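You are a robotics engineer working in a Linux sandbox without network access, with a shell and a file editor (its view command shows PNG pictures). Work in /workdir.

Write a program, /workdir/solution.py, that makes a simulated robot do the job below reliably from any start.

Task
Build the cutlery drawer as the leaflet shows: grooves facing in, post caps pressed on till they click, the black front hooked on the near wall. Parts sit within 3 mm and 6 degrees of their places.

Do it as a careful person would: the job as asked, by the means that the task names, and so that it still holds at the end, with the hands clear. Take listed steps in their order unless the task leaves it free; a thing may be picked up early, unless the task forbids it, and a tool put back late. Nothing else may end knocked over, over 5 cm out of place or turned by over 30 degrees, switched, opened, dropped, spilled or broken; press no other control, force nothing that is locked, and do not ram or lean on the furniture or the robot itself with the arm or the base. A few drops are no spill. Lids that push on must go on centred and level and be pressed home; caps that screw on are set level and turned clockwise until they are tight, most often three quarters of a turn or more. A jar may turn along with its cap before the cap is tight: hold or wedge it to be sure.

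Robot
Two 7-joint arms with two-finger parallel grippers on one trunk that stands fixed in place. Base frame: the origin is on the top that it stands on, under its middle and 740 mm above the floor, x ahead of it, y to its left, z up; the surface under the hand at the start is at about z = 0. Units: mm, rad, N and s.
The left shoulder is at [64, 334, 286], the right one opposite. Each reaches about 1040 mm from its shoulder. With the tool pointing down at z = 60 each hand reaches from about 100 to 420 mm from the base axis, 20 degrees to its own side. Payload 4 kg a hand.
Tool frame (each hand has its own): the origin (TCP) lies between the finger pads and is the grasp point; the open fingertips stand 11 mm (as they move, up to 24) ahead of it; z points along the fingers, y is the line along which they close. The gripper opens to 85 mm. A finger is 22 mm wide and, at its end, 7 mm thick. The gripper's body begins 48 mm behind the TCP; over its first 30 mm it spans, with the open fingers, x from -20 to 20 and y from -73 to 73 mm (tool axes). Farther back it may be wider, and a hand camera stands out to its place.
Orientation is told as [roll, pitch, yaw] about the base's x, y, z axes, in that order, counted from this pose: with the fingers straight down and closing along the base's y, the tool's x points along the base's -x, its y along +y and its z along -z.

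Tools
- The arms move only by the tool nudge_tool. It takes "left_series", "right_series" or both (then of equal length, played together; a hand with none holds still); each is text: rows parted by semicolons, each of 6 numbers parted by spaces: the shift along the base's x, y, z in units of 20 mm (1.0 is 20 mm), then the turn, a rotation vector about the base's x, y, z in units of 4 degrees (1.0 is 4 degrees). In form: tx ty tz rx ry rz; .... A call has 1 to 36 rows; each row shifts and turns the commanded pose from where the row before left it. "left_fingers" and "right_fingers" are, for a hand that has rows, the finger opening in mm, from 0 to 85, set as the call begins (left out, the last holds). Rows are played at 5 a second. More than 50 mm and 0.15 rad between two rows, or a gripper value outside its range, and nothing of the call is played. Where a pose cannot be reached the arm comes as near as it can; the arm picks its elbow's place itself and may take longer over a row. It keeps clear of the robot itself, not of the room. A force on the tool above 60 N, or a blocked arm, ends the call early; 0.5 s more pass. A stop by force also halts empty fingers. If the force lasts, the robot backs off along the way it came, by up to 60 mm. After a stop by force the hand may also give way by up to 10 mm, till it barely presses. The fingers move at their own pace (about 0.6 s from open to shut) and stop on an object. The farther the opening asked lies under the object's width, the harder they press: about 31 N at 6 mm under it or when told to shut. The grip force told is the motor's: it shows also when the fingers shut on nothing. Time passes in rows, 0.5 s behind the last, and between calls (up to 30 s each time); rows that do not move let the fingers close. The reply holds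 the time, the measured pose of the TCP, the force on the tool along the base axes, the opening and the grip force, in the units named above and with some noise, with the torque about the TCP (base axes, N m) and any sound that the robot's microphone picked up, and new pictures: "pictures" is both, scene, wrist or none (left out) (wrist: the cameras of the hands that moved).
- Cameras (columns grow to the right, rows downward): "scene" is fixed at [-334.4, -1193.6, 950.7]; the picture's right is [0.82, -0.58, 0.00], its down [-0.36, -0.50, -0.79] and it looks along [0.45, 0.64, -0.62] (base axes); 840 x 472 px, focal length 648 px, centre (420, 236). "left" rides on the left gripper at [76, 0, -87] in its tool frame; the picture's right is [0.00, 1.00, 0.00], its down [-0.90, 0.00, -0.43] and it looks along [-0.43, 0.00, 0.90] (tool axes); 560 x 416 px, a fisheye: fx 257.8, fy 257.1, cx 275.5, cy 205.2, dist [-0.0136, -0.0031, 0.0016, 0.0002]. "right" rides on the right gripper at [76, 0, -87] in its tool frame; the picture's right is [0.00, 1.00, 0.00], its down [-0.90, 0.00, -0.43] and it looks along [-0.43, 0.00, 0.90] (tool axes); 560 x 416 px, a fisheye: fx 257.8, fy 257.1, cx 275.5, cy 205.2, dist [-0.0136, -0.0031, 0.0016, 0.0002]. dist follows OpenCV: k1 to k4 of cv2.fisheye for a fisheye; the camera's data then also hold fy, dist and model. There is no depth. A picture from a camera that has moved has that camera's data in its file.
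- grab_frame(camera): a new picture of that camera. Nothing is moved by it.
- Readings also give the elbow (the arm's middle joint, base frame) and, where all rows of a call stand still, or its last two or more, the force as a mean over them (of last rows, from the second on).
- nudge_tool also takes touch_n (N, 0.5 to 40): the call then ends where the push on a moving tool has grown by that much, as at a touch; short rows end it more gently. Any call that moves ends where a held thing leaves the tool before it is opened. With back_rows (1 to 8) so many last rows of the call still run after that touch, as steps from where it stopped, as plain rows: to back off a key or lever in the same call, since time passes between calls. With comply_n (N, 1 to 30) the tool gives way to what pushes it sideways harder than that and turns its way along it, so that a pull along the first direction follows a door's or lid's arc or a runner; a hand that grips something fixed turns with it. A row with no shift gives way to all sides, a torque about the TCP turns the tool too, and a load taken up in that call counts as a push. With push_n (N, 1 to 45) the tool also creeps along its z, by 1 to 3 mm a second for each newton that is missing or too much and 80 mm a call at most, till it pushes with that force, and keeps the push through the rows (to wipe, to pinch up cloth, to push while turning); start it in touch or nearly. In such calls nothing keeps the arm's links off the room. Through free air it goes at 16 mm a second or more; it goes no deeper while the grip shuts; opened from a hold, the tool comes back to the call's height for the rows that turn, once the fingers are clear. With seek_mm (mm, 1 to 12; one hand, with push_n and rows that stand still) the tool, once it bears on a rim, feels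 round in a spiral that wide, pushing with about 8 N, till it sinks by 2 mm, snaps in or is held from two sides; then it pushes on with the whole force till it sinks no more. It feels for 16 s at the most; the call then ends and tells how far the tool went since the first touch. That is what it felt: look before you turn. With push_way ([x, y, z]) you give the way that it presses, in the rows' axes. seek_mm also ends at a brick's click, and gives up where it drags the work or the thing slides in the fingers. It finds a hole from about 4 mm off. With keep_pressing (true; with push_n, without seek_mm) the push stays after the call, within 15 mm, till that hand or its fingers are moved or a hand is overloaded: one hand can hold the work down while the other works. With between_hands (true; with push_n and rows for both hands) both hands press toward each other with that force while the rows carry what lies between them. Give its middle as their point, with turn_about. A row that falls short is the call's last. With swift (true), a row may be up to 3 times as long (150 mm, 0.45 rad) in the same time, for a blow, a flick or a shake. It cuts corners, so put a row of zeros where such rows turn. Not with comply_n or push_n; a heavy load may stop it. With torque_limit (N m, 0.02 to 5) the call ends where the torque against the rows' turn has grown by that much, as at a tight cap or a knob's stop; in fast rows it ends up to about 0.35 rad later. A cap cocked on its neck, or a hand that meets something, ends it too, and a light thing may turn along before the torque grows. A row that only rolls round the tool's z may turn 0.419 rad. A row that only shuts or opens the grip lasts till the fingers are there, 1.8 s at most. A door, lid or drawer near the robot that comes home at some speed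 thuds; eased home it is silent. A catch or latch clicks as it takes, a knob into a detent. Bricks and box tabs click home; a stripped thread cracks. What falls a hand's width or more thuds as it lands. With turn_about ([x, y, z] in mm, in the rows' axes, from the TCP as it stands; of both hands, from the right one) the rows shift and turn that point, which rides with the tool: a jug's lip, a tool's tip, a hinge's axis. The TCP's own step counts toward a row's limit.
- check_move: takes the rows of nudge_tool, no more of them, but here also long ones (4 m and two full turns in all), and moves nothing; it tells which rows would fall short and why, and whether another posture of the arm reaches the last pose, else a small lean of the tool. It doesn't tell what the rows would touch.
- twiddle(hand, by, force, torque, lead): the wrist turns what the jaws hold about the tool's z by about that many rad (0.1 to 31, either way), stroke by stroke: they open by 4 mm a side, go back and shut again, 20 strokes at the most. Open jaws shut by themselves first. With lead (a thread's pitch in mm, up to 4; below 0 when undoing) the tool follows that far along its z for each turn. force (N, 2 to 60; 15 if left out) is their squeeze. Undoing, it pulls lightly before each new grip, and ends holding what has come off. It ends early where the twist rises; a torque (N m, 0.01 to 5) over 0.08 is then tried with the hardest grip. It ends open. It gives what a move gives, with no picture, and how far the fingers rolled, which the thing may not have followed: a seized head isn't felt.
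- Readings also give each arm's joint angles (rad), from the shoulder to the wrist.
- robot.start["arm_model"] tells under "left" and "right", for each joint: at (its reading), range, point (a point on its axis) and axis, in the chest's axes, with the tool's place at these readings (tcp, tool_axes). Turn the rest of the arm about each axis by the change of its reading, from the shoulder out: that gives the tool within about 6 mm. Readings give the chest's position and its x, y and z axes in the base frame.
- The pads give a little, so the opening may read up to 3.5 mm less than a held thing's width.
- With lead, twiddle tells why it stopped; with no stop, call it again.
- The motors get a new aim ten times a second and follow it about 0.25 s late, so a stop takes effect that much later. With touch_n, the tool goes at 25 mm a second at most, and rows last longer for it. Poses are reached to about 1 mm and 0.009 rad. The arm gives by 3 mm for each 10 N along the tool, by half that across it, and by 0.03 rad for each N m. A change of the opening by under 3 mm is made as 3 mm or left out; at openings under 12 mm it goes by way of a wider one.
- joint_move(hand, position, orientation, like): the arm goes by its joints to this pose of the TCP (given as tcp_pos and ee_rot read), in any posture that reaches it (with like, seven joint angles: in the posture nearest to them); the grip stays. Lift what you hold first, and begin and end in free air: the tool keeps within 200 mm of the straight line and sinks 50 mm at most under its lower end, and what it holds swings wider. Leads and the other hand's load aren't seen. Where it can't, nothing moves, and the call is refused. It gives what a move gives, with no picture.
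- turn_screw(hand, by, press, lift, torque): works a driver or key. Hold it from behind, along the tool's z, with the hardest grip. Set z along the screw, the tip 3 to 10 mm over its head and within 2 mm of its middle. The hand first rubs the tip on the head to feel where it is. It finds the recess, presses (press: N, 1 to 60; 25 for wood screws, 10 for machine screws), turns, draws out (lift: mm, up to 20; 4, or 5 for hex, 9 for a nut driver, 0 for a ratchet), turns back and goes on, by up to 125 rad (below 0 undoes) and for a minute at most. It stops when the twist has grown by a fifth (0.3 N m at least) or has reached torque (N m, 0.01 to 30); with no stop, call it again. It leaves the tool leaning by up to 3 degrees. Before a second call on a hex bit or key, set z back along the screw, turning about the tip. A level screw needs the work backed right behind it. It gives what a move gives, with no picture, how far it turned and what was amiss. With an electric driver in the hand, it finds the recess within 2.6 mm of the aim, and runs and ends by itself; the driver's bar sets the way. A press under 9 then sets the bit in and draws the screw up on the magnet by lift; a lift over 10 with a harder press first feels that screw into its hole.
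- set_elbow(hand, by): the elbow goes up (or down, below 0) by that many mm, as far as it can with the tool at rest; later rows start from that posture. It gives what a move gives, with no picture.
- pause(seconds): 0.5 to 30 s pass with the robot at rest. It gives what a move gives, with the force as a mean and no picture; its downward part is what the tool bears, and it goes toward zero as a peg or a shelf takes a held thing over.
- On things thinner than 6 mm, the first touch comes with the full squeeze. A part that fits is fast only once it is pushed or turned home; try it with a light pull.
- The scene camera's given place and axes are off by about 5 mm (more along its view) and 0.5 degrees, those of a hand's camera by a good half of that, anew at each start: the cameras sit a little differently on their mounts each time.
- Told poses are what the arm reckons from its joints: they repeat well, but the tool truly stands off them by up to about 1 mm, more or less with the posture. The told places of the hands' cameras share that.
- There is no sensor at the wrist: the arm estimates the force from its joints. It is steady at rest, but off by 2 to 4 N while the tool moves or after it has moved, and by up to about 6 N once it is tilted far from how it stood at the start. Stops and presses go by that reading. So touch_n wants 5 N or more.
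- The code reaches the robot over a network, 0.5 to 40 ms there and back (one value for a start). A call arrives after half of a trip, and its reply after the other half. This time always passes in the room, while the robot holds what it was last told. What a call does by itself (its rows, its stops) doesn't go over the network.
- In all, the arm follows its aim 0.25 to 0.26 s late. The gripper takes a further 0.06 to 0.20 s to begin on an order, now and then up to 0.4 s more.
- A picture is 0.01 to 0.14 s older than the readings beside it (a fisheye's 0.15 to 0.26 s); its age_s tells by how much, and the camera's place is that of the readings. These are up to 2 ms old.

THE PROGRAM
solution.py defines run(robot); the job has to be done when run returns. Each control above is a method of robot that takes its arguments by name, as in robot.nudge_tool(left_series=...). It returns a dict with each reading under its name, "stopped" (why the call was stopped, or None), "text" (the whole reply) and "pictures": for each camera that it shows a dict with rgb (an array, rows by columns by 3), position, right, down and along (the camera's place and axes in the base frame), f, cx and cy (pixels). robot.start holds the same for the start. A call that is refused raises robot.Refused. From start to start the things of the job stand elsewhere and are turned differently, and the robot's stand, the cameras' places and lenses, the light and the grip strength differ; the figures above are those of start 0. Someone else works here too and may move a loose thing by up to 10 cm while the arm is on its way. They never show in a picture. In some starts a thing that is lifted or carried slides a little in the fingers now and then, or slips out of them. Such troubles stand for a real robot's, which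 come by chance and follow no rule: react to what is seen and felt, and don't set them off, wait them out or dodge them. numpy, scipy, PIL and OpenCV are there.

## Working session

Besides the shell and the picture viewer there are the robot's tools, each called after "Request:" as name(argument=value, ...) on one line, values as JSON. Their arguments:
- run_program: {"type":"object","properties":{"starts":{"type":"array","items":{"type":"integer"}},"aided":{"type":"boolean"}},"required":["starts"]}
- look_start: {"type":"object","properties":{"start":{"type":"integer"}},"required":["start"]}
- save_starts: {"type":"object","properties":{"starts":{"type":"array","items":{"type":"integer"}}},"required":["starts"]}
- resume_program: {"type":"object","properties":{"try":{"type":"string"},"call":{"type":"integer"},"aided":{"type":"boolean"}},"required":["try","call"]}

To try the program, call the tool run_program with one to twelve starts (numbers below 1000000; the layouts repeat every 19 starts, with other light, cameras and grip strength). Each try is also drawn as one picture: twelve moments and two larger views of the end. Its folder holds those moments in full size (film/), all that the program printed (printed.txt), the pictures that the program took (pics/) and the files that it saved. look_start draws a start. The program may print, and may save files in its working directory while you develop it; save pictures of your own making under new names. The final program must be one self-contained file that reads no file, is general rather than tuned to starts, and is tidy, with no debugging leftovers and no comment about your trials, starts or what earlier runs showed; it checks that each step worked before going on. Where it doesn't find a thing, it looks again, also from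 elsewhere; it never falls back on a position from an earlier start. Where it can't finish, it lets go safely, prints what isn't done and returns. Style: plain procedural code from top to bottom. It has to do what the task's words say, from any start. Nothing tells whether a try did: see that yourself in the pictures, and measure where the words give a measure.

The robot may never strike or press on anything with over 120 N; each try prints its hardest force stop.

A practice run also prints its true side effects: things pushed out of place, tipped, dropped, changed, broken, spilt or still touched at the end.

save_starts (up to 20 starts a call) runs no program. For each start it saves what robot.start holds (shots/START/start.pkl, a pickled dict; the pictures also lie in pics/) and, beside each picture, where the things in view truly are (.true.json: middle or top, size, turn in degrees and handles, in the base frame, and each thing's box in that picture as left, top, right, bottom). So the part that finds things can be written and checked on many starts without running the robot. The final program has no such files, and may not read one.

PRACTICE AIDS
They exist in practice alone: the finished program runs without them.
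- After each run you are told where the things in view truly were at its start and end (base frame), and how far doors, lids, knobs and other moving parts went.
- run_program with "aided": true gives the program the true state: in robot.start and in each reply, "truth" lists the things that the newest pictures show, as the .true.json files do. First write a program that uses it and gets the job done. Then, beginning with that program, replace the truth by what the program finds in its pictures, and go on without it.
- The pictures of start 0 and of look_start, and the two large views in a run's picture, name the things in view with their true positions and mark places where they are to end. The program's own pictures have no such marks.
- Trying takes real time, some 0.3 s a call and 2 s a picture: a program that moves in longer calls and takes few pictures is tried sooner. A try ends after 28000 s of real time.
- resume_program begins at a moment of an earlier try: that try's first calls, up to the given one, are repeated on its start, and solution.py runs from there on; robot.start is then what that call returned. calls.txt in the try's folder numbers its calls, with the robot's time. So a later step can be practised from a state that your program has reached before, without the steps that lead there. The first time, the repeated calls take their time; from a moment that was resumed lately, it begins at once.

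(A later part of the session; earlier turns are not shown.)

```bash
cd /workdir && cat src/50_steps.py
```

```text
# ---------------------------------------------------------------- getting to know the bench

def viewpoint(hand, point, height, yaws):
    """The easiest pose that has the hand's camera over the point, or as near to that as the arm can."""
    points, outward = hand_points(85), unit(point[:2] - cell.shoulder[hand][:2])
    for shift in (0, 30, -30, 60, -60, 100, -100, 150, -150, 200, -200):
        tools = [pose(*(point[:2] + shift * outward), height, rz=yaw) @ pose(-25) @ DOWN for yaw in yaws]
        costs = [easy(hand, tool, points) + 0.1 * abs(wrap(heading(tool) - heading(cell.aim[hand]))) for tool in tools]
        if np.isfinite(min(costs)):
            return tools[int(np.argmin(costs))]
    raise Trouble("the %s hand cannot look there" % hand)


def nearest_hand(point):
    return min(HANDS, key=lambda hand: np.linalg.norm(point[:2] - cell.shoulder[hand][:2]))


def look_over(hand, point, height, yaws=np.arange(8) * np.pi / 4):
    travel(hand, viewpoint(hand, point, height, yaws), fingers=85)
    return look(hand)


def find_drawer():
    """Finds the drawer's bottom from high up and returns the views taken."""
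    views = []
    for x, y in ((365, 250), (365, 480), (520, 200)):
        for hand in HANDS[::-1]:
            cell.parked = dict.fromkeys(HANDS, True)
            views.append(look_over(hand, np.array([x, y * np.sign(cell.shoulder[hand][1])]), 400, [0]))
        cell.parked = dict.fromkeys(HANDS, False)
        score, drawer = max((spot_drawer(view) for view in views[-2:]), key=lambda find: find[0])
        if score > 0.55:
            cell.drawer = drawer
            return views
    raise Trouble("the drawer's bottom was not found")


def calibrate(hand, views):
    """Finds how the hand's camera truly sits, and its white, from views of the drawer's bottom."""
    def arrange(values):
        for view in views:
            view.camera = view.told @ pose(*values[:6])
        return [(view, BOTTOM, cell.drawer @ pose(*values[6:9], rz=values[9]), ()) for view in near]

    near = [view for view in views if np.linalg.norm(view.tool[:2, 3] - cell.drawer[:2, 3]) < 600]
    values, _, found = settle(arrange, np.zeros(10), (3, 3, 4, 0.007, 0.007, 0.007, 8, 8, 1, 0.05), (8, 5, 3, 2, 1.5))
    if found.mean() < 0.5:
        raise Trouble("the %s camera does not make out the drawer's bottom" % hand)
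    cell.mount[hand], cell.drawer = pose(*values[:6]), arrange(values)[0][2]
    cell.drawer_for[hand] = cell.drawer
    plate = apply(cell.drawer, box_points([(-70, 70, -110, 110, FLOOR, FLOOR)], 10))
    cell.white[hand] = np.median([np.median(sample(view.rgb, project(view, plate[visible(view, plate)])), 0)
                                  for view in near if visible(view, plate).sum() > 100], 0)


def bench_spots(hand, shift=(0, 0, 0)):
    """The places round the drawer, on this hand's side, where parts are looked for."""
    spots = [(0, -440, 0), (-110, -290, 0), (-180, -80, 0), (-180, 90, 0), (-90, 325, 0), (50, 325, 0)]
    return [point for point in apply(cell.drawer, np.add(spots, shift)) if nearest_hand(point) == hand]


def survey():
    """Looks over the drawer and round it with both hands, and takes stock of the loose parts."""
    views = find_drawer()
    for hand in HANDS[::-1]:
        spots, middle = bench_spots(hand), cell.drawer[:3, 3]
        views += [look_over(hand, point, 240, [0]) for point in spots if point[1] < middle[1]]
        for yaw, height in ((np.pi / 2, 215), (0, 130), (-np.pi / 2, 215)):
            views.append(look_over(hand, middle, height, [heading(cell.drawer) + yaw]))
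        views += [look_over(hand, point, 240, [0]) for point in spots if point[1] >= middle[1]]
        calibrate(hand, [view for view in views if view.hand == hand])
    cell.leaflets = leaflet_edge(views)
    take_stock(views, cell.drawer @ pose(-100, -40), (620, 1300))


def search_near(centre):
    """Looks round a place from two sides, and takes stock there anew."""
    views = [look_over(nearest_hand(centre), centre + shift, 230) for shift in ((0, 45, 0), (0, -45, 0))]
    cell.loose = [part for part in cell.loose if np.linalg.norm(part.at[:2, 3] - centre[:2]) > 110]
    take_stock(views, pose(*centre[:2]), (560, 560))


def search_bench(attempt):
    """Looks over the whole bench again, from other places at each attempt."""
    shift = apply(pose(rz=2.1 * attempt), (0, 70, 0))
    views = [look_over(hand, point, 290) for hand in HANDS[::-1] for point in bench_spots(hand, shift)]
    cell.loose = []
    take_stock(views, cell.drawer @ pose(-100, -40), (760, 1500))


# ---------------------------------------------------------------- choosing a grip

def handling(depth, spare, offsets, tilt, turns, rims):
    return SimpleNamespace(depth=depth, spare=spare, offsets=offsets, tilt=tilt, turns=turns, rims=rims)


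# For each form: how far down the fingertips take it and how much wider they open; where along it they may
# take it (towards the camera, best first) and at what tilt the camera has its ends or grooves in view;
# in how many turns it fits its seat; and how far above its seat it has something to enter.
HANDLING = {
    LONG_WALL: handling(26, 18, (0, 12, -12), 0, 1, (60,)),
    SHORT_WALL: handling(24, 18, (-6, -14, 8), 0, 1, (60,)),
    LONG_DIVIDER: handling(24, 20, (0, 12, -12), 0, 2, (60,)),
    CROSS_DIVIDER: handling(22, 20, (17, -17), 9, 2, (60,)),
    BIN: handling(12, 16, (0, 15, -15), 0, 2, (60, 42)),
    CAP: handling(12, 16, (0,), 0, 12, ()),
    FRONT: handling(12, 20, (0, 15, -15, 30, -30), 0, 1, (14,))}
TILTS = (0, 5, -5, 9, -9, 16, -16, 24, -24, 32, -32, 40, -40, 47, -47)


def grips(form):
    """Tool poses in the part's frame, each with a cost and the width that is gripped."""
    way = HANDLING[form]
    places = [(1.2 * np.sqrt(rank), pose(offset), form.size[1]) for rank, offset in enumerate(way.offsets)]
    if form is BIN:  # or by one of its walls
        places += [(4, pose(*side * np.array(wall[:2]), rz=wall[2]), 2.2)
                   for wall in ((38.4, 0, np.pi / 2), (0, 26.4, 0)) for side in (-1, 1)]
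    turns = np.arange(0, 360, 15 if form is CAP else 180) * DEG
    for (cost, place, width), turn, tilt in itertools.product(places, turns, TILTS):
        height = form.size[2] - way.depth + 11 * abs(np.sin(tilt * DEG))
        tips = pose(rz=turn) @ place @ pose(z=height, ry=tilt * DEG)
        yield cost + abs(tilt - way.tilt) / 8, tips @ DOWN @ pose(z=-finger_lead(width)), width


def lookout(part, grip):
    """The pose over a grip from which the camera has the part in view; of a board, the top face alone."""
    form, above = part.form, raised(grip, 65 + part.form.size[0] / 6)
    eye, limit = apply(above, CAMERA)[0], form.size[0] / 2 - 14
    return part.at @ pose((np.clip(eye, -limit, limit) - eye) * (form in BOARDS)) @ above


def bumps(tool, points, things):
    """Whether the points of a hand that comes straight down to this pose meet one of the things."""
    points = apply(tool, points)
    points = points[points[:, 2] < 110]
    return any(inside(form.bulk - (0, 0, 0, 0, 100, 0), apply(np.linalg.inv(at), points), (2.5, 2.5, 1.5)).any()
               for form, at in things if np.linalg.norm(at[:2, 3] - tool[:2, 3]) < 330)


def alike(first, second):
    change = unpose(between(first, second))
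    return np.linalg.norm(change[:3]) < 15 and np.linalg.norm(change[3:]) < 0.2


def workable(plan):
    """Whether the hand has reach and room for a plan, both at the part and at the seat."""
    part = plan.part
    points = hand_points(plan.width + HANDLING[part.form].spare)
    take, put = part.at @ plan.grip, cell.drawer @ plan.seat @ plan.grip
    stops = [raised(tool, up) for tool in (take, put) for up in (0, 25, 85)] + [lookout(part, plan.grip)]
    return (all(np.isfinite(easy(plan.hand, tool, points)) for tool in stops)
            and not bumps(take, points, scenery()) and not bumps(put, points, scenery(part)))


def plan_grip(part, seat):
    """The hand, the grip and the turn of the seat that are easiest both at the part and at the seat, or None."""
    form, way, plans = part.form, HANDLING[part.form], []
    seats = [seat @ pose(rz=2 * np.pi * k / way.turns) for k in range(way.turns)]
    hull = hand_points(form.size[1] + way.spare)[::11]
    for hand, (cost, grip, width) in itertools.product(HANDS, grips(form)):
        take = part.at @ grip
        cost += easy(hand, take, hull) + 0.3 * cell.parked[hand] + 0.1 * abs(wrap(heading(take) - heading(cell.aim[hand])))
        if not np.isfinite(cost):
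            continue
        cost -= 1.5 * alike(cell.aim[hand], lookout(part, grip))
        cost += 3 * sum(np.linalg.norm(tool[:3, 3] - take[:3, 3]) < 10 and abs(tool[:3, 1] @ take[:3, 1]) > 0.92
                        for tool in cell.shunned)
        for turned in seats:
            put = cell.drawer @ turned @ grip
            twist = abs(posture(hand, put)[3] - posture(hand, take)[3])
            plans.append(SimpleNamespace(cost=cost + easy(hand, put, hull) + 0.08 * twist,
                                         part=part, hand=hand, grip=grip, width=width, seat=turned))
    return next((plan for plan in sorted(plans, key=lambda plan: plan.cost) if plan.cost < np.inf and workable(plan)), None)


def next_plan(form):
    """Shares the parts of this form out among their free seats, and returns the plan for the first."""
    plans = [[plan_grip(part, seat) for part in in_stock(form)] for seat in free_seats(form)]
    pairs = linear_sum_assignment(np.array([[plan.cost if plan else 1e3 for plan in row] for row in plans]))
    chosen = [plans[seat][part] for seat, part in zip(*pairs) if plans[seat][part]]
    if not chosen:
        raise Lost("no %s was found that a hand can take to its place" % form.name)
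    return chosen[0]


# ---------------------------------------------------------------- picking up and putting back

def approach(form):
    """Goes to a part of this form and measures it from close by. Returns the plan for it."""
    plan = next_plan(form)
    for _ in range(6):
        part, hand, above = plan.part, plan.hand, lookout(plan.part, plan.grip)
        cell.shunned.append(part.at @ plan.grip)  # till the hand has got there
        travel(hand, above, fingers=max(45, plan.width + HANDLING[form].spare))
        cell.shunned.pop()
        if not find_near(part, look(hand)):
            search_near(part.at[:3, 3])
            plan = next_plan(form)
            continue
        trace("pre", form.name, hand, np.round(unpose(part.at), 2), np.round(unpose(between(DOWN, plan.grip)), 2), plan.width)
        plan = plan_grip(part, plan.seat) or next_plan(form)
        if plan.hand == hand and alike(above, lookout(plan.part, plan.grip)):
            return plan
    raise Lost("the %s is not clearly seen" % form.name)


def pick_up(load):
    """Takes the part as planned and lifts it. The plan becomes the load, and tells how the part is held."""
    hand, way, tool = load.hand, HANDLING[load.part.form], load.part.at @ load.grip
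    ready = [raised(tool, 60), raised(tool, way.depth + 4)]
    play(hand, steps(cell.aim[hand], ready[0], 25), load.width + way.spare)
    stopped = glide(hand, ready[1], 25)
    anchor(hand)
    if stopped or glide(hand, tool, 5, touch_n=7):
        cell.shunned.append(tool)
        raise Trouble("the fingers met something on their way to the %s" % load.part.form.name)
    play(hand, [tool] * 3, max(0, load.width - 8))
    miss = unpose(between(tool, measured(hand))) * (1, 0, 1, 0, 1, 0)  # the jaws centre it sideways
    load.form, load.held = load.part.form, np.linalg.inv(load.grip @ pose(*miss))
    load.origin, load.sag, cell.load = measured(hand) @ load.held, 0.0, load
    cell.loose.remove(load.part)
    carry(load, steps(tool, raised(tool, 20), 7) + steps(raised(tool, 20), raised(tool, 100), 27))


def holds(load):
    return abs(opening(load.hand) - load.width) < min(3.6, 0.6 * load.width)


def carry(load, poses, **options):
    """Moves the hand that has a load, and checks that it still has it."""
    stopped = play(load.hand, poses, **options)
    if not holds(load):
        raise Trouble("the %s is not in the fingers" % load.form.name)
    return stopped


def tool_for(load, at):
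    return at @ np.linalg.inv(load.held)


def transport(load, at):
    """Takes the load through free air to a pose."""
    travel(load.hand, tool_for(load, at), apply(load.held, box_points(load.form.boxes, 30)))
    if not holds(load):
        raise Trouble("the %s is not in the fingers" % load.form.name)


def bring(load, at, length=5.0, **options):
    return carry(load, steps(cell.aim[load.hand], tool_for(load, at), length), **options)


def height_over(load, goal):
    return (measured(load.hand) @ load.held)[2, 3] - goal[2, 3]


def wiggle(load, start, drop, size, rock):
    """Lets the load feel its way down by so much, swaying along, across and about the vertical.
    Rocking it frees a load that is wedged askew."""
    poses = []
    for k in range(1, 49):
        fade, down = size * min(1, k / 3, (48 - k) / 6), np.interp(k, (0, 39, 48), (0, 0.6 * drop, drop))
        along, across, turn, pitch = fade * np.sin(k * np.array([0.7, 0.93, 0.52, 0.4])) * (2.0, 1.4, 0.7, rock)
        at = raised(start, -down) @ pose(along, across, rz=turn / max(80, load.form.size[0] / 2))
        poses.append(tool_for(load, at) @ pose(ry=pitch))
    carry(load, poses)


def lower(load, goal, rims, size=1.0):
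    """Lowers the load, feeling its way at each rim and wherever else it is held up. Returns whether it got down."""
    hand = load.hand
    for rim in (*rims, 0, 0, 0, 0):
        stopped = bring(load, raised(goal, rim + 2.5 + load.sag), touch_n=12)
        if not stopped and not rim:
            stopped = bring(load, raised(goal, -3), 2, touch_n=10)
        height, free = height_over(load, goal), force(hand)
        trace("lowered", rim, height, bool(stopped))
        if not rim and height < 7:
            return True
        if stopped:
            wiggle(load, raised(goal, height + 1), 7, 1.2 * size, 2.5 * DEG * (not rim))
            continue
        anchor(hand)
        wiggle(load, raised(goal, rim + 2.5 + load.sag), 12 + load.sag, size, 0)
        push = (force(hand) - free)[:2]
        trace("pushed", np.round(push, 1), height_over(load, goal) - rim)
        goal = pose(*np.clip(0.3 * push, -1.5, 1.5) * (np.abs(push) > 2)) @ goal
    return False


def let_go(load):
    hand, tool = load.hand, measured(load.hand)
    play(hand, [tool] * 3, load.width + HANDLING[load.form].spare)
    cell.load = None
    glide(hand, raised(tool, 40), 14)
    anchor(hand)


def put_back(load):
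    """Stands the load where it was taken from, which sets it upright again."""
    at, above = cell.aim[load.hand] @ load.held, raised(load.origin, 125)
    bring(load, at_height(at, max(at[2, 3], above[2, 3])), 10)
    transport(load, above)
    bring(load, raised(load.origin, 50), 25)
    lower(load, load.origin, () if load.form in (BIN, CAP) else (RAIL - RACK,))
    let_go(load)
    cell.loose.append(load.part)


# ---------------------------------------------------------------- measuring over the drawer

def sight_drawer(view, others):
    """The drawer's pose as this view sees it, and where the built boards stand within their play."""
    def placed(values):
        drawer, shifts = cell.drawer_for[view.hand] @ pose(*values[:6]), values[6:].reshape(-1, 2)
        return [(BOTTOM, drawer)] + [(form, drawer @ seat @ pose(*shift)) for (form, seat), shift in zip(cell.built, shifts)]

    def arrange(values):
        things = placed(values)
        return [(view, form, at, [other for other in things + others if other[1] is not at])
                for form, at in things if form in BOARDS + [BOTTOM]]

    spread = [0.8, 0.8, 0.15, 0.0004, 0.0004, 0.003]
    spread += [slack * (form in BOARDS) for form, _ in cell.built for slack in (0.8, 0.4)]
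    values, _, found = settle(arrange, np.zeros(len(spread)), spread, (8, 5, 3, 2, 1.5))
    trace("drawer", np.round(values[:3], 1), np.round(values[3:6] / DEG, 2), len(found), round(found.mean(), 2), np.round(values[6:14], 1))
    if found.mean() < 0.4:
        raise Trouble("the drawer is not clearly seen")
    return placed(values)


def first_step(view, at, edges):
    """How far along a board's x from the points of one of its cross edges its top face first ends."""
    middle, outward = edges[:, 0].mean(0), (edges[0, 2] + edges[0, 3]) * (1, 1, 0)
    points = middle + np.outer((-0.8, -0.4, 0, 0.4, 0.8), (0, 1, 0))
    scale = np.linalg.norm(np.diff(project(view, apply(at, [points[0], points[0] + outward])), axis=0))
    shifts = np.arange(-120, 121) / 4 / scale
    colours = sample(view.rgb, project(view, apply(at, points[:, None] + shifts[:, None] * outward)))
    contrast = colour_steps(colours.mean(0)[None])[1][0]
    capped = np.minimum(contrast, 2.5)
    peaks = (contrast[12:-1] >= contrast[11:-2]) & (contrast[12:-1] > contrast[13:])
    merit = peaks * (capped[12:-1] - np.maximum.accumulate(capped)[:-13])
    best = 12 + merit.argmax()
    best += contrast[best:best + 14].argmax() if contrast[best:best + 14].max() > 3 * contrast[best] else 0
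    return shifts[best] * outward[0]


def upper_edges(form, depth):
    """The edges of the form's faces that look up, down to this depth under its top."""
    edges = form.edges
    return edges[(edges[:, 2:, 2] > 0).any(1) & (edges[:, 0, 2] >= form.size[2] - depth)]


def cross_edges(load):
    """The edges across a held board's top: the one under the camera and the one behind the fingers."""
    edges = upper_edges(load.form, 0)
    edges = edges[edges[:, 1, 1] != 0]
    eye, grip = apply(np.linalg.inv(load.held), [CAMERA, (0, 0, 0)])[:, 0]
    x, faces_eye = edges[:, 0, 0], (edges[:, 2, 0] + edges[:, 3, 0]) * (eye - edges[:, 0, 0]) > 0
    behind = (grip - x) * np.sign(eye - grip)
    costs = np.abs(x - eye) + 20 * faces_eye, np.where(faces_eye | (behind < 40), np.inf, behind)
    return [edges[x == x[cost.argmin()]] for cost in costs]


def fit_in_hand(load, view, edges, spread, reaches):
    """How far the load lies from where it is reckoned, in the tool's axes, going by these of its edges."""
    form = replace(load.form, edges=edges)
    values, _, found = settle(lambda v: [(view, form, view.tool @ pose(*v) @ load.held, ())], np.zeros(6), spread, reaches)
    trace("held", np.round(values[:3], 2), np.round(values[3:] / DEG, 2), len(found), round(found.mean(), 2))
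    return pose(*values)


def sight_load(load, view):
    """Measures where the load sits in the fingers, taking it to be level and at its height."""
    form, edges = load.form, upper_edges(load.form, 13)
    if form in BOARDS:
        sides = (edges[:, 1, 0] != 0) & (np.abs(edges[:, 0, 1]) == form.size[1] / 2)
        load.held = fit_in_hand(load, view, edges[sides], (0, 1, 0, 0, 0, 0.008), (6, 4, 3, 2)) @ load.held
        shift = first_step(view, view.tool @ load.held, cross_edges(load)[0])
        trace("shift", shift * np.sign(load.held[0, 0]))
        load.held = load.held @ pose(shift)
    else:
        load.held = fit_in_hand(load, view, edges, (2, 1, 0, 0, 0, 0.008), (12, 8, 4, 2)) @ load.held


def sag(load, view):
    """How much lower than reckoned a held board's top lies behind the fingers."""
    at, edges = view.tool @ load.held, cross_edges(load)[1]
    ray = apply(np.linalg.inv(at), view.camera[:3, 3]) - edges[0, 0]
    shift = first_step(view, at, edges)
    return shift * ray[2] / (ray[0] - shift)


# ---------------------------------------------------------------- fitting a part

def line_up(load, things):
    """The load's seat; for a divider, moved so that its ends are over the grooves as the walls now stand."""
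    drawer = things[0][1]
    if load.form.colour != "brown":
        return drawer @ load.seat
    walls = [(seat, at) for (form, seat), (_, at) in zip(cell.built, things[1:]) if form.cuts]
    ends = []
    for end in apply(load.seat, np.outer((-0.5, 0.5), load.form.size * (1, 0, 0))):
        seat, at = min(walls, key=lambda wall: abs(apply(np.linalg.inv(wall[0]), end)[1]))
        ends.append(apply(at @ np.linalg.inv(seat), end))
    along = ends[1] - ends[0]
    return pose(*np.mean(ends, 0), rz=np.arctan2(along[1], along[0]))


def take_aim(load):
    """Takes the load over its seat and measures both in one picture. Returns the pose it is to get to."""
    form, held = load.form, load.held
    hover = at_height(cell.drawer_for[load.hand] @ load.seat, 95 if form in BOARDS else 102)
    hover = hover @ pose(0, -3.5 * (form is FRONT))  # clear of the posts
    transport(load, hover)
    for aside in (0, 16, -16):  # against another background, if it seems to have slid
        if aside:
            bring(load, hover @ pose(0, aside, 10), 12)
        view, load.held = look(load.hand), held
        sight_load(load, view)
        low = abs(sag(load, view)) if form in BOARDS else 0.0
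        trace("sag", low)
        if low < 4.5:
            break
    else:
        load.held = held
        raise Trouble("the %s has slid in the fingers" % form.name)
    load.sag, goal = max(0.0, low - 1), line_up(load, sight_drawer(view, [(form, view.tool @ load.held)]))
    if aside:
        bring(load, hover, 12)
    return goal


def press_on(load, goal):
    """Finds the peg with the cap and presses the cap on. Returns whether it clicked."""
    hand = load.hand
    bring(load, raised(goal, 13), touch_n=10)
    anchor(hand)
    bring(load, raised(goal, 8.5), 2, touch_n=7)
    play(hand, [cell.aim[hand]] * 5, push_n=36, seek_mm=5, push_way=[0, 0, -1])
    cell.aim[hand] = measured(hand)
    trace("pressed", height_over(load, goal), np.round(between(goal, measured(hand) @ load.held)[:2, 3], 1))
    return "snap" in cell.reading["text"] or "click" in cell.reading["text"]


def seen_seated(view, form, seat):
    things = sight_drawer(view, [(form, cell.drawer @ seat)])
    values, _, found = settle(lambda v: [(view, form, things[0][1] @ seat @ pose(*v), things)],
                              np.zeros(6), (1, 0.7, 3, 0.003, 0.02 * (form is not CAP), 0.005), (6, 4, 3, 2, 2))
    trace("built", np.round(values[:3], 1), np.round(values[3:] / DEG, 2), len(found), round(found.mean(), 2))
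    return found.mean() > 0.4 and values[2] + abs(values[4]) * form.size[0] / 2 < 5


def seated(hand, form, seat):
    """Looks at a fitted part from one side of it, or from both. Returns whether it is in its seat."""
    inward = seat[:3, 1] * (-np.sign(seat[:3, 3] @ seat[:3, 1]) or 1.0)
    for aside in (70, -45, 30):
        point = apply(cell.drawer, seat[:3, 3] + aside * inward)
        with suppress(Trouble):
            if seen_seated(look_over(hand, point, 200, heading(cell.aim[hand]) + np.arange(8) * np.pi / 4), form, seat):
                return True
    return False


def recover(trouble, attempt):
    """After a step that did not work out: puts back what is held, or looks for what was lost."""
    load = cell.load
    if load and holds(load):
        put_back(load)
    elif load:
        lost_at = (measured(load.hand) @ load.held)[:3, 3]
        let_go(load)
        trace("LOST", np.round(lost_at))
        search_near(lost_at * (1, 1, 0))
    for hand in HANDS:
        if measured(hand)[2, 3] < 130:
            glide(hand, at_height(measured(hand), 130), 12)
            anchor(hand)
    if isinstance(trouble, Lost):
        search_bench(attempt)


def fit_part(form):
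    """Fits one part of this form, trying again where a step fails."""
    trouble = None
    for attempt in range(8):
        try:
            recover(trouble, attempt)
            load = approach(form)
            pick_up(load)
            goal = take_aim(load)
            if not (press_on(load, goal) if form is CAP else
                    lower(load, goal, HANDLING[form].rims, 1 + 0.15 * min(attempt, 4))):
                raise Trouble("the %s does not go into its place" % form.name)
            let_go(load)
            if not seated(load.hand, form, load.seat):
                raise Trouble("the %s is not seen in its place" % form.name)
            cell.built.append((form, load.seat))
            return
        except Trouble as error:
            trace("TROUBLE", error)
            trouble = error
    raise trouble


def run(robot):
    wake(robot)
    try:
        survey()
        for form in SEATS:
            while free_seats(form):
                fit_part(form)
    except Trouble as trouble:
        print("Not done:", trouble)
        print("Not built in:", ", ".join(form.name for form in SEATS for _ in free_seats(form)))
    for step in [lambda: recover(None, 0)] + [lambda hand=hand: park(hand) for hand in HANDS]:
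        try:
            step()
        except Trouble as trouble:
            print("Not done:", trouble)
```

```bash
cd /workdir && cat dev/rec.py dev/ds.py dev/sm.sh dev/lg.sh dev/ed.py dev/fake.py mk.sh; ls; ls tries 2>/dev/null | tail -30
```

```text
# ======== development harness (not part of the final program) ========
import pickle as _pk, time as _tm, os as _os, re as _re, sys as _sys
_make_view = make_view
_N = [0]
def _load():
    l = getattr(cell, 'load', None)
    return l and {**vars(l), 'form': FORMS.index(l.form), 'part': l.part.at}
def _state():
    return dict(mount=dict(cell.mount), drawer=cell.drawer, white=dict(getattr(cell, 'white', {})), aim=dict(cell.aim), parked=dict(cell.parked),
                built=[(FORMS.index(f), l) for f, l in getattr(cell, 'built', [])], loose=[(FORMS.index(p.form), p.at) for p in getattr(cell, 'loose', [])],
                leaflets=cell.leaflets, drawer_for=dict(cell.drawer_for), shoulder=cell.shoulder, twist_sign=cell.twist_sign, load=_load())
_TN = {'long wall': 'long drawer wall', 'short wall': 'short drawer wall', 'long divider': 'long divider', 'cross divider': 'cross divider', 'bin': 'drawer bin', 'post cap': 'post cap', 'front': 'hook-on drawer front'}
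def make_view(hand, picture, tool, width):
    _N[0] += 1
    ok, png = cv2.imencode('.png', np.asarray(picture['rgb']))
    f = _sys._getframe(2)
    truth = cell.reading.get('truth')
    _pk.dump(dict(hand=hand, picture={**{k: v for k, v in picture.items() if k != 'rgb'}, 'png': png}, tool=tool, width=width,
                  mount=cell.mount[hand], drawer=cell.drawer, tag=f.f_code.co_name, t=cell.reading['time_s'], state=_state(), truth=truth), open('v%03d.pkl' % _N[0], 'wb'))
    note_ = ''
    l = getattr(cell, 'load', None)
    if truth and l:
        c = apply(tool @ l.held, (0, 0, l.form.size[2] / 2))
        near = [t for t in truth if t.get('name') == _TN[l.form.name] and 'centre' in t]
        if near:
            t = min(near, key=lambda t: np.linalg.norm(np.array(t['centre']) - c))
            note_ = 'true-est %s tilt %s foot %s' % (np.round((np.array(t['centre']) - c) @ (tool @ l.held)[:3, :3], 1), t.get('tilt'), t.get('foot_top_z'))
    log('  view', _N[0], f.f_code.co_name, note_)
    v = _make_view(hand, picture, tool, width); v.n = _N[0]
    return v
_LOG = open('log.txt', 'w')
def log(*a): print(*a, file=_LOG); _LOG.flush()
def trace(*a): log('#', *[round(float(x), 2) if isinstance(x, (float, np.floating)) else x for x in a])
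np.set_printoptions(suppress=True, linewidth=200)
_play = play
def play(hand, poses, fingers=None, **options):
    want = poses[-1]
    r = _play(hand, poses, fingers, **options)
    m = measured(hand); R = cell.reading
    extra = [l for l in R['text'].split('\n') if l.strip() and not l.startswith(('left', 'right', 'time', 'chest', 'truth'))]
    log('  %5.1f' % R['time_s'], hand[0], len(poses), 'to', np.round(want[:3, 3], 1), 'err', np.round(m[:3, 3] - want[:3, 3], 1), np.round(unpose(m @ np.linalg.inv(want))[3:] / DEG, 1),
        'F', R[hand + '_ft_force'], 'M', R[hand + '_moment'], 'w', R[hand + '_width'], 'E', int(np.linalg.norm(np.array(R[hand + '_elbow']) - posture(hand, m)[0])), options or '', [e.split('; the commanded')[0][:200] for e in extra[:6]] or '')
    return r
_fit_part = fit_part
def fit_part(form):
    log('=====', len(cell.built), form.name, cell.reading['time_s'], 'cpu', round(_tm.process_time()))
    _pk.dump(_state(), open('s%02d.pkl' % len(cell.built), 'wb'))
    return _fit_part(form)
# offline dataset access
import sys,pickle,glob,os,time
sys.path.insert(0,'/workdir/dev')
for f in sorted(glob.glob('/workdir/src/[1-9]*.py')): exec(compile(open(f).read(),f,'exec'))
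from vw import save,up,grid,gam
cell.drawer_for={}; cell.mount={h:np.eye(4) for h in HANDS}; cell.drawer=None; cell.shunned=[]
def loadv(f,mount=None):
    d=pickle.load(open(f,'rb')); p=dict(d['picture']); p['rgb']=cv2.imdecode(p['png'],cv2.IMREAD_COLOR)
    if mount=='saved': cell.mount[d['hand']]=d['mount']
    v=make_view(d['hand'],p,d['tool'],d['width']); v.tag=d['tag']; v.u8=p['rgb']; v.file=f; v.d=d; v.n=int(f[-7:-4]); return v
def views(run,mount=None): return [loadv(f,mount) for f in sorted(glob.glob(f'/workdir/runs/{run}/v[0-9]*.pkl'))]
def truth(run): return pickle.load(open(f'/workdir/runs/{run}/truth.pkl','rb'))
RUNS=['007_start0','007_start5']+['009_start%d'%k for k in (1,2,4,7,12,15,16,17)]
FORM={'long drawer wall':LONG_WALL,'short drawer wall':SHORT_WALL,'long divider':LONG_DIVIDER,'cross divider':CROSS_DIVIDER,'drawer bin':BIN,'post cap':CAP,'hook-on drawer front':FRONT}
def true_pose(t):
    f=FORM[t['name']]; c=t['centre']; z=t['foot_top_z'][0]; y=t['yaw']*DEG
    if f is BIN: return pose(c[0],c[1],z,rz=y+np.pi/2)
    if f is FRONT: return pose(c[0],c[1],z,rz=y)@pose(0,2.5)
    if f in (LONG_WALL,SHORT_WALL): return pose(c[0],c[1],z,rz=y+np.pi)
    return pose(c[0],c[1],z,rz=y)
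def true_things(run):
    T=truth(run); out=[]
    for t in T['things']:
        if t['name'] in FORM:
            p=true_pose(t)
            if not any(f is FORM[t['name']] and np.linalg.norm(q[:3,3]-p[:3,3])<5 for f,q in out): out.append((FORM[t['name']],p))
    return T['D'],out
def calviews(run):
    M=pickle.load(open('/workdir/dev/mounts.pkl','rb'))
    for h in HANDS: cell.mount[h]=M[run,h]
    return views(run)
def draw(v,things,s=2,crop=None,g=0.7,others=None):
    im=gam(up(v.u8,s),g).copy()
    for f,at in things:
        e=edges_in_view(v,f,at,[o for o in (things if others is None else others) if o[1] is not at])
        for u in project(v,apply(at,e[:,0])): cv2.circle(im,(int(round((u[0]+.5)*s-.5)),int(round((u[1]+.5)*s-.5))),0 if s<3 else 1,(255,0,255),-1)
    if crop: im=im[crop[1]*s:crop[3]*s,crop[0]*s:crop[2]*s]
    return im
def setwhite(V,D):
    cell.white={}
    for h in HANDS:
        v=[v for v in V if v.hand==h and v.tag=='cal'][0]
        P=apply(D,box_points([(-70,70,-110,110,12.2,12.3)],10)); ok=visible(v,P)
        cell.white[h]=np.median(sample(v.rgb,project(v,P[ok])),0)
WANT=[LONG_WALL]*2+[SHORT_WALL]*2+[LONG_DIVIDER]+[CROSS_DIVIDER]*3+[BIN]*2+[CAP]*4+[FRONT]
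np.set_printoptions(suppress=True, linewidth=200)
def trace(*a): print('#',*[round(float(x), 2) if isinstance(x, (float, np.floating)) else x for x in a])
def restore(s):
    for k,v in s.items(): setattr(cell,k,v)
    cell.built=[(FORMS[i],l) for i,l in s['built']]; cell.loose=[Part(FORMS[i],a) for i,a in s['loose']]
    cell.load=s.get('load') and SimpleNamespace(**{**s['load'],'form':FORMS[s['load']['form']]})
def getv(run,n):
    v=loadv(f'/workdir/runs/{run}/v%03d.pkl'%n,'saved'); restore(v.d['state']); return v
def surveyviews(run):
    restore(pickle.load(open(f'/workdir/runs/{run}/s00.pkl','rb')))
    return [v for v in (loadv(f) for f in sorted(glob.glob(f'/workdir/runs/{run}/v[0-9]*.pkl'))[:19]) if v.tag=='look_over' and not v.d['state']['loose']]
def allviews(runs,pred):
    for run in runs:
        for f in sorted(glob.glob(f'/workdir/runs/{run}/v[0-9]*.pkl')):
            d=pickle.load(open(f,'rb'))
            if pred(d): yield run,getv(run,int(f[-7:-4]))
def loadform(d): return (d['state'].get('load') or {}).get('form')
TN={v:k for k,v in FORM.items()}
def true_of(v,form,at):
    c=apply(at,(0,0,form.size[2]/2)); T=[t for t in v.d['truth'] if t['name']==TN[form]]
    return min(T,key=lambda t:np.linalg.norm(t['centre']-c)) if T else None
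R15=['015_start%d'%k for k in (19,20,24,34,21,23,27,25)]
R13=['012_start0','012_start1','013_start0','013_start1','013_start5','013_start15']
def index(runs):
    out=[]
    for run in runs:
        p=f'/workdir/runs/{run}/index.pkl'
        if not os.path.exists(p):
            L=[]
            for f in sorted(glob.glob(f'/workdir/runs/{run}/v[0-9]*.pkl')):
                d=pickle.load(open(f,'rb')); L.append((int(f[-7:-4]),d['tag'],loadform(d),len(d['state']['built']),bool(d.get('truth')),d['tool'][2,3]))
            pickle.dump(L,open(p,'wb'))
        out+=[(run,*r) for r in pickle.load(open(p,'rb'))]
    return out
#!/bin/bash
# compact summary: one line per part
for r in "$@"; do echo "--- $r"; python - "$r" <<'PY'
import sys,re
out=''
for l in open('/workdir/runs/%s/log.txt'%sys.argv[1]):
    l=re.sub(r'\s+',' ',l.strip()).replace('[ ','[').replace(' ]',']')
    if l.startswith('====='): out+='\n'+' '.join(l.split()[1:-2])+':'
    elif l.startswith('# shift'): out+=' sh'+l[8:]
    elif l.startswith('# sag'): out+=' sag'+l[6:]
    elif l.startswith('# pushed'): out+=' F'+l[9:].split(']')[0]+']'
    elif l.startswith('# lowered'):
        w=l.split()
        if w[2]=='0' or w[4]=='True': out+=' z%s:%.1f'%(w[2],float(w[3]))
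    elif l.startswith('# pressed'): out+=' p'+l[10:]
    elif l.startswith('# built'):
        m=re.findall(r'-?\d+\.?\d*',l); out+=' B(%s %s %s|%s|%s)'%(m[0],m[1],m[2],m[4],m[7])
    elif l.startswith('# TROUBLE') or l.startswith('# LOST') or l.startswith('# !'): out+=' <<'+l[2:].replace('TROUBLE ','')+'>>'
print(out)
PY
done
#!/bin/bash
# usage: lg.sh run [from-regex]
sed -n "/${2:-=====}/,\$p" /workdir/runs/$1/log.txt | cut -c1-${3:-230}
def rep(f,old,new,cnt=1):
    p='/workdir/src/'+f if not f.startswith('/') else p0(f); s=open(p).read()
    assert s.count(old)>=1,('not found',f,old[:60])
    assert cnt==0 or s.count(old)==cnt,('ambiguous',f,old[:60],s.count(old))
    open(p,'w').write(s.replace(old,new))
def p0(f): return f
def between_rep(f,a,b,new):
    p='/workdir/src/'+f; s=open(p).read(); i=s.index(a); j=s.index(b,i+1) if b else len(s)
    open(p,'w').write(s[:i]+new+s[j:])
S,V,F,A,T='10_shapes.py','20_vision.py','30_search.py','40_arms.py','50_steps.py'
# kinematic stub: checks planning and routes on all layouts
exec(open('/workdir/dev/ds.py').read())
import json
def trace(*a):
    if a[0]=='TROUBLE': OUT.append('!!%s'%a[1])
def layout(k):
    th={}
    for f in glob.glob(f'/workdir/shots/{k}/pics/*.true.json'):
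        for t in json.load(open(f))['things']: th[t['name'],tuple(t['centre'])]=t
    for run in RUNS:
        if run.endswith('start%d'%k):
            for t in truth(run)['things']:
                if not any(n==t['name'] and np.linalg.norm(np.subtract(c,t['centre']))<110*(n in('long drawer wall',))*0+5 for n,c in th) and t['name'] in('post cap','drawer bin'): th[t['name'],tuple(t['centre'])]=t
    D=(340,-280) if k in (0,2,3,7,8,15,18) else (340,220) if k==5 else (390,170)
    things=[(FORM[t['name']],true_pose(t)) for t in th.values() if t['name'] in FORM and t['name'] in('post cap','drawer bin')]
    P=pose(*D)
    things+=[(LONG_WALL,P@pose(x,325,4,rz=np.pi/2)) for x in(-50,5)]+[(LONG_DIVIDER,P@pose(60,325,4,rz=np.pi/2)),(FRONT,P@pose(-131.5,325,4,rz=-np.pi/2))]
    things+=[(SHORT_WALL,P@pose(-80,y,4)) for y in(-200,-244)]+[(CROSS_DIVIDER,P@pose(-80,y,4)) for y in(-288,-332,-376)]
    return P,things
class Fake:
    Refused=RuntimeError
    def __init__(s,k):
        s.start=pickle.load(open(f'/workdir/shots/{k}/start.pkl','rb')); s.r={a:b for a,b in s.start.items() if a!='pictures'}; s.rows=0
    def set_elbow(s,hand,by): s.r[hand+'_elbow']=posture(hand,measured(hand))[0]; return {**s.r,'stopped':None}
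    def nudge_tool(s,**o):
        for h in HANDS:
            if h+'_series' not in o: continue
            T=measured(h); j=s.r[h+'_joint angles'][6]*cell.twist_sign[h]; tw=posture(h,T)[3]
            j=tw+2*np.pi*np.round((j-tw)/2/np.pi)
            for row in o[h+'_series'].split(';'):
                v=np.array(row.split(),float); s.rows+=1
                assert np.linalg.norm(v[:3])*20<=50 and np.linalg.norm(v[3:])*4*DEG<=0.15,row
                T[:3,3]+=v[:3]*20; T[:3,:3]=pose(0,0,0,*(v[3:]*4*DEG))[:3,:3]@T[:3,:3]
                t2=posture(h,T)[3]; j+=wrap(t2-tw); tw=t2
                if abs(j)>3.03: OUT.append('!!twist%.2f'%j)
            s.r[h+'_tcp_pos']=T[:3,3]; s.r[h+'_ee_rot']=Rotation.from_matrix(T[:3,:3]@np.diag([-1,1,-1])).as_euler('xyz')
            s.r[h+'_elbow']=posture(h,T)[0]; s.r[h+'_joint angles']=[0]*6+[j*cell.twist_sign[h]]; s.rows+=2.5
            if h+'_fingers' in o:
                w=o[h+'_fingers']; s.r[h+'_width']=max(w,PLAN[0].width) if PLAN else w
        return {**s.r,'stopped':None,'text':'snap','pictures':{}}
PLAN=[]; OUT=[]
_pick=pick_up
def pick_up(load):
    PLAN[:]=[load]; g=load.grip
    OUT.append('%s%s%d'%(load.hand[0],'p' if load.width<3 else '',round(np.arccos(-g[2,2])/DEG))); _pick(load)
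def look(hand): return SimpleNamespace(hand=hand,tool=measured(hand))
def find_near(part,view): return True
def sight_load(load,view): pass
def sag(load,view): return 0.0
def sight_drawer(view,others): return assembly(cell.drawer)
def seen_seated(view,form,seat): return True
def spot_drawer(view): return 1,WORLD[0]
def calibrate(hand,views): cell.drawer_for[hand]=cell.drawer
def leaflet_edge(views): return LEAF
def take_stock(views,origin,extent): cell.loose=[Part(f,a) for f,a in WORLD[1]] if not cell.built else cell.loose
LEAF=([0],[125])
def simulate(k,world=None):
    global WORLD
    WORLD=list(world or layout(k)); OUT.clear(); PLAN.clear()
    things=WORLD[1]
    for f,n,xy in((CAP,4,[(-170,-60),(-170,0),(-170,60),(-170,110)]),(BIN,2,[(50,-300),(50,-400)])):
        for p in xy[sum(g is f for g,_ in things):]: things.append((f,WORLD[0]@pose(*p))); OUT.append('+')
    r=Fake(k); t0=time.time(); run(r); print(k,' '.join(OUT),'| t %d cpu %d'%(r.rows/5,time.time()-t0),flush=True)
if __name__=='__main__':
    for k in map(int,sys.argv[1:]): simulate(k)
#!/bin/bash
cd /workdir; cat src/[1-9]*.py dev/rec.py "$@" > solution.py; python -m pyflakes solution.py 2>/dev/null || python -m py_compile solution.py
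__pycache__
dev
log.txt
mk.sh
pics
runs
shots
solution.py
src
src_012
src_014
src_015
start0
tab.py
```

```bash
cd /workdir && dev/sm.sh 016_start40 016_start41 016_start46 016_start48 016_start50 016_start51 | cut -c1-260
```

```text
--- 016_start40

0 long wall 81.3: sh1.21 sag0.76 F[-0.3 1.1] z0:0.2 B(-0.3 -0.1 -0.4|-0.19|0.95)
1 long wall 141.3: sh1.36 sag0.38 F[0.9 0.4] z0:0.3 B(-0.3 0.3 -0.1|0.48|0.96)
2 short wall 191.8: sh0.0 sag9.4 sh-0.32 sag0.2 F[-0.2 0.7] z0:0.1 B(-0.3 -0.4 -0.5|-0.64|0.97)
3 short wall 239.6: sh0.09 sag0.61 F[-0.2 1.1] z0:-0.0 B(0.6 -0.7 -0.9|0.19|0.96)
4 long divider 275.8: sh0.62 sag0.58 F[0.3 -1.9] z0:0.3 B(0. -0.4 0.1|-0.08|0.9)
5 cross divider 312.6: sh-0.67 sag0.0 F[0.4 0.1] z0:-0.3 B(-0. -0.1 0.4|-1.03|0.97)
6 cross divider 348.3: sh-0.34 sag0.23 F[0.8 0.4] z0:-0.2 B(0.2 -0.1 0.7|-1.58|0.92)
7 cross divider 382.9: sh-0.83 sag0.46 F[0.1 0.] z0:-0.1 B(0.5 0.3 -1.|1.07|0.88)
8 bin 421.2: sag0.0 F[-0.4 -2.6] F[-0.6 -1.6] z0:-0.5 B(-0.2 0.2 -1.2|-0.31|0.99)
9 bin 474.6: sag0.0 F[-0.9 2.4] F[-0.7 -1.3] z0:-0.2 B(-0.4 -0. -1.9|-0.21|1.0)
10 post cap 523.0: sag0.0 p-3.42 [-1.5 0.8] B(0.1 -0.2 -0.|0.|0.91)
11 post cap 559.8: sag0.0 p-4.23 [-1.9 0.3] B(-0.4 0.4 1.9|0.|0.82)
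12 post cap 601.5: sag0.0 p-2.02 [0.3 0.5] B(-0.1 0. 0.7|0.|0.83)
13 post cap 641.5: sag0.0 p0.31 [-1. 0.5] B(1.1 0.3 -0.8|0.|0.85)
14 front 684.2: sag0.0 F[0.7 0.1] z0:0.5 B(-0.9 -0. -2.4|0.72|0.9)
--- 016_start41

0 long wall 81.6: sh0.74 sag0.55 F[0.7 -1.1] z0:-0.1 B(0.1 -0.1 -0.7|0.05|0.98)
1 long wall 141.9: sh0.08 sag0.74 F[-0.8 0.2] z0:0.0 B(-0.7 0.2 -0.8|0.29|0.99)
2 short wall 192.3: sh-0.16 sag0.0 F[1.2 0.4] z0:0.0 B(0.5 -0.1 -0.6|-0.09|0.96)
3 short wall 238.1: sh-0.69 sag0.2 F[-1.2 0.6] z0:0.1 B(-0.1 -0.2 -0.7|0.12|0.96)
4 long divider 274.0: sh-0.08 sag0.56 F[0.8 0.6] z0:-0.1 B(0.2 -0.3 -0.2|-0.02|0.88)
5 cross divider 312.6: sh0.0 sag0.0 F[-0.4 -0.5] z0:-0.2 B(0. 0.4 -0.6|-0.76|0.98)
6 cross divider 348.9: sh-0.24 sag0.23 F[-0.2 0.3] z0:-0.2 B(-0. -0. 1.4|-1.19|0.93)
7 cross divider 385.2: sh-0.55 sag0.23 F[1.7 1.2] z0:-0.2 B(-0.1 0. -0.3|1.94|0.96)
8 bin 420.4: sag0.0 F[-0.9 -0.2] F[0.1 -1.4] z0:-0.5 B(0.2 0.7 -1.4|0.02|0.97)
9 bin 470.1: sag0.0 F[-0.8 -0.4] F[-0.6 0.8] z0:-0.4 B(0.1 -0.4 -1.5|-0.44|1.0)
10 post cap 518.0: sag0.0 p-4.79 [-1.1 1.2] B(0.1 -0.3 -0.8|0.|0.97)
11 post cap 561.3: sag0.0 p-4.0 [-1. -0.8] B(-1.1 0.2 -2.3|0.|0.91)
12 post cap 601.1: sag0.0 p-3.67 [-1.4 0.4] B(-0.3 0.1 1.7|0.|0.92)
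13 post cap 646.1: sag0.0 p-0.18 [0.2 0.4] B(-0.3 0.6 1.6|0.|0.88)
14 front 680.1: sag0.0 F[-1.5 -2.2] z0:0.7 B(0.4 -0.9 -1.|0.65|0.82)
--- 016_start46

0 long wall 83.0: sh-0.0 sag0.0 F[1.2 0.7] z0:-0.3 B(0. -0. -0.5|-0.02|0.96)
1 long wall 142.5: sh-0.67 sag0.56 F[-0.7 0.2] z0:0.1 B(-0.1 -0. -0.8|0.38|0.97)
2 short wall 191.6: sh0.95 sag0.6 F[0.4 1.2] z0:-0.1 B(-0. -0.3 -0.9|-0.07|0.87)
3 short wall 236.8: sh0.52 sag0.4 F[-1.7 0.6] z0:-0.2 B(-0.2 0.2 -0.5|0.05|0.86)
4 long divider 273.7: sh0.25 sag0.75 F[-0.3 -1.] z0:-0.1 B(0. -0.3 -0.1|-0.48|0.89)
5 cross divider 311.6: sh-0.33 sag0.69 F[0.3 -0.2] z0:-0.0 B(-0.1 0.2 1.4|-0.21|0.79)
6 cross divider 347.1: sh0.0 sag0.69 F[0.3 0.7] z0:-0.0 B(-0. 0. 0.4|-0.38|0.93)
7 cross divider 384.3: sh-0.08 sag0.92 F[0. 0.] z0:-0.1 B(-0.8 -0. 0.5|1.65|0.95)
8 bin 423.9: sag0.0 F[-0.3 -0.8] F[0.9 -0.1] z0:-0.3 B(-1. 0.3 1.1|0.52|0.99)
9 bin 473.5: sag0.0 F[-0.3 0.3] F[-1.2 -1.3] z0:-0.1 B(-0.2 -0.3 -1.4|-0.86|0.96)
10 post cap 517.8: sag0.0 p-3.97 [-1. 0.7] B(0. -0. 0.5|0.|0.89)
11 post cap 563.0: sag0.0 p-3.68 [-0.6 -0.] B(-0.2 -0.5 0.8|0.|0.82)
12 post cap 606.6: sag0.0 p-2.88 [-1.9 0.5] B(-0.4 -0.1 0.7|0.|0.71)
13 post cap 645.2: sag0.0 p-3.99 [-0.7 -0.7] B(-0.6 0.4 1.5|0.|0.82)
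14 front 676.9: sag0.0 F[-0.4 -0.6] z0:0.8 B(1. -1.1 0.2|0.02|0.77)
--- 016_start48

0 long wall 79.2: sh0.44 sag0.77 F[-2.1 0.7] z0:0.4 B(-0.2 0.6 0.2|0.03|0.96)
1 long wall 130.2: sh2.27 sag0.95 F[-0.7 1.7] z0:0.3 B(-0.1 0.4 0.1|0.18|0.96)
2 short wall 168.7: sh1.42 sag0.61 F[-0.6 -1.4] z0:0.5 B(0.4 -0.2 -0.7|0.38|0.9)
3 short wall 208.9: sh0.62 sag0.0 F[-0.8 -1.1] z0:0.3 B(-0.6 -0. 0.2|0.05|0.96)
4 long divider 243.6: sh0.72 sag0.96 F[0. 0.1] z0:0.0 B(-0.1 0.3 -0.2|0.4|0.91)
5 cross divider 280.6: sh-0.34 sag0.69 F[-2.1 1.3] z0:-0.3 B(-0.6 -0.6 0.4|-0.3|0.99)
6 cross divider 325.3: sh1.27 sag0.0 F[0.1 -0.8] z0:20.1 z0:-0.1 B(0.2 -0.2 0.2|-0.98|0.79)
7 cross divider 374.7: sh-0.08 sag2.24 F[0.2 0.2] z0:20.1 z0:-0.5 B(-0.5 0.1 0.4|0.56|0.94)
8 bin 422.9: <<the bin is not in the fingers>> <<LOST [464. -173. 95.]>> sag0.0 F[-0.5 0.1] F[-0.3 1.5] z0:-0.5 B(0.1 0.6 -0.3|-0.06|0.98)
9 bin 495.9: sag0.0 F[-1.1 1.] F[0.4 -1.9] z0:0.1 B(-0.3 0.5 -0.1|0.58|1.0)
10 post cap 541.1: sag0.0 p-3.58 [-0.6 1.1] B(-0.5 0.4 0.3|0.|0.88)
11 post cap 591.5: sag0.0 p-2.54 [-1. 0.5] B(-1.4 0.1 -2.6|0.|0.91)
12 post cap 644.7: sag0.0 p-4.1 [0.1 -0.6] B(0.2 0.3 -0.9|0.|0.83)
13 post cap 677.6: sag0.0 p-2.47 [0.7 -0.7] B(-0.9 0.3 -2.|0.|0.88)
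14 front 701.6: sag0.0 F[1. 2.7] z0:0.7 B(-0.6 0.1 -1.6|-0.85|0.97)
--- 016_start50

0 long wall 76.0: sh-0.77 sag0.19 F[0.5 -0.1] z0:0.2 B(0.4 -0.5 -0.8|-0.1|0.96)
1 long wall 127.9: sh-1.1 sag0.19 F[-1.3 -0.3] z0:0.6 B(0. 0.3 -0.3|0.12|0.97)
2 short wall 168.2: sh-0.44 sag4.48 F[-1.9 -0.6] z0:4.6 B(-0.7 -0.6 -0.8|-0.21|0.94)
3 short wall 207.9: sh-1.13 sag0.41 F[-0.1 -0.9] z0:-0.1 B(0.5 -0.5 -1.3|0.28|0.88)
4 long divider 242.0: sh-0.6 sag0.19 F[1. 1.3] z0:0.2 B(0.8 -0.5 0.7|-0.62|0.88)
5 cross divider 280.3: sh0.0 sag1.38 F[-1.2 -0.5] z0:0.5 B(-0.5 -0.7 0.1|-0.21|0.97)
6 cross divider 326.3: sh1.23 sag0.92 F[-0.4 -0.7] z0:0.6 B(1.1 0.6 -0.8|-0.96|0.96)
7 cross divider 368.1: sh-0.57 sag0.92 F[1.9 0.9] z0:0.5 B(-0.3 -0.4 -0.4|1.46|0.93)
8 bin 403.0: sag0.0 F[-0.9 -0.7] F[-0.6 1.1] z0:-0.0 B(0.3 1.2 -0.1|-0.38|0.94)
9 bin 449.8: sag0.0 F[-1.2 0.5] F[-1.4 -1.] z0:5.7 B(-0.7 -0.4 -0.9|-0.11|0.98)
10 post cap 508.5: sag0.0 p-2.95 [-1. 0.] B(-0.2 -0.1 0.7|0.|0.94)
11 post cap 550.2: sag0.0 p-4.21 [-1.2 -0.4] B(-0.5 0. -0.7|0.|0.83)
12 post cap 594.8: sag0.0 p-3.24 [-0.9 -0.9] B(0.8 0. -0.7|0.|0.71)
13 post cap 626.3: sag0.0 p-3.89 [1.4 -1.1] B(-0.4 -0. -0.5|0.|0.83)
14 front 656.6: sag0.0 F[0. -1.] z0:0.5 B(-0.3 -0.7 0.8|0.74|0.84)
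--- 016_start51

0 long wall 80.0: sh-0.17 sag0.0 F[0. -1.6] z0:0.3 B(-0.3 -0.6 -0.3|-0.09|0.98)
1 long wall 131.9: sh0.26 sag0.19 F[1.2 -0.8] z0:0.4 B(0.2 0.1 -0.2|0.1|0.96)
2 short wall 171.4: sh1.25 sag0.41 F[0.3 -1.1] z0:0.4 B(0.7 -0.3 -0.3|0.08|0.92)
3 short wall 213.7: sh0.0 sag0.0 F[-0.6 2.1] z0:0.1 B(0.9 -0.1 -0.9|0.18|0.92)
4 long divider 247.6: sh-0.62 sag0.0 F[-0.1 -0.1] z0:0.1 B(-0.3 -0.5 -0.4|-0.49|0.89)
5 cross divider 284.4: sh-0.59 sag1.17 F[1.8 -0.6] z0:0.2 B(-0.4 -1.1 -0.|0.09|0.98)
6 cross divider 328.2: sh1.44 sag0.46 F[0.3 -0.9] z0:0.4 B(-0.1 0.3 -2.2|-0.68|0.95)
7 cross divider 369.0: sh0.34 sag0.47 F[-2.3 2.6] z0:-0.1 B(-0.2 0.2 0.9|1.28|0.96)
8 bin 404.8: <<the bin is not in the fingers>> <<LOST [462. -76. 101.]>> sag0.0 F[-0.6 -0.7] F[3.2 1.] z0:-0.4 B(-0.5 -0.7 -0.4|-0.14|1.0)
9 bin 479.6: sag0.0 F[1.2 -1.1] F[-0.9 1.3] z0:-0.1 B(-0.3 -0.2 -0.1|-0.41|1.0)
10 post cap 533.6: sag0.0 p0.03 [0.6 0.9] B(-0.2 0.2 1.6|0.|0.96)
11 post cap 583.0: sag0.0 p0.17 [-0.6 0.2] B(-0.8 0.1 -1.4|0.|0.91)
12 post cap 629.9: sag0.0 p-0.15 [0.8 -0.2] B(0.7 -0.2 0.3|0.|0.98)
13 post cap 660.3: sag0.0 p0.06 [-0.9 -0.5] B(-0.6 -0. -0.7|0.|0.85)
14 front 688.3: sag0.0 F[2.2 0.8] z0:0.8 B(-0.1 -0.3 -1.3|-0.75|0.97)
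```

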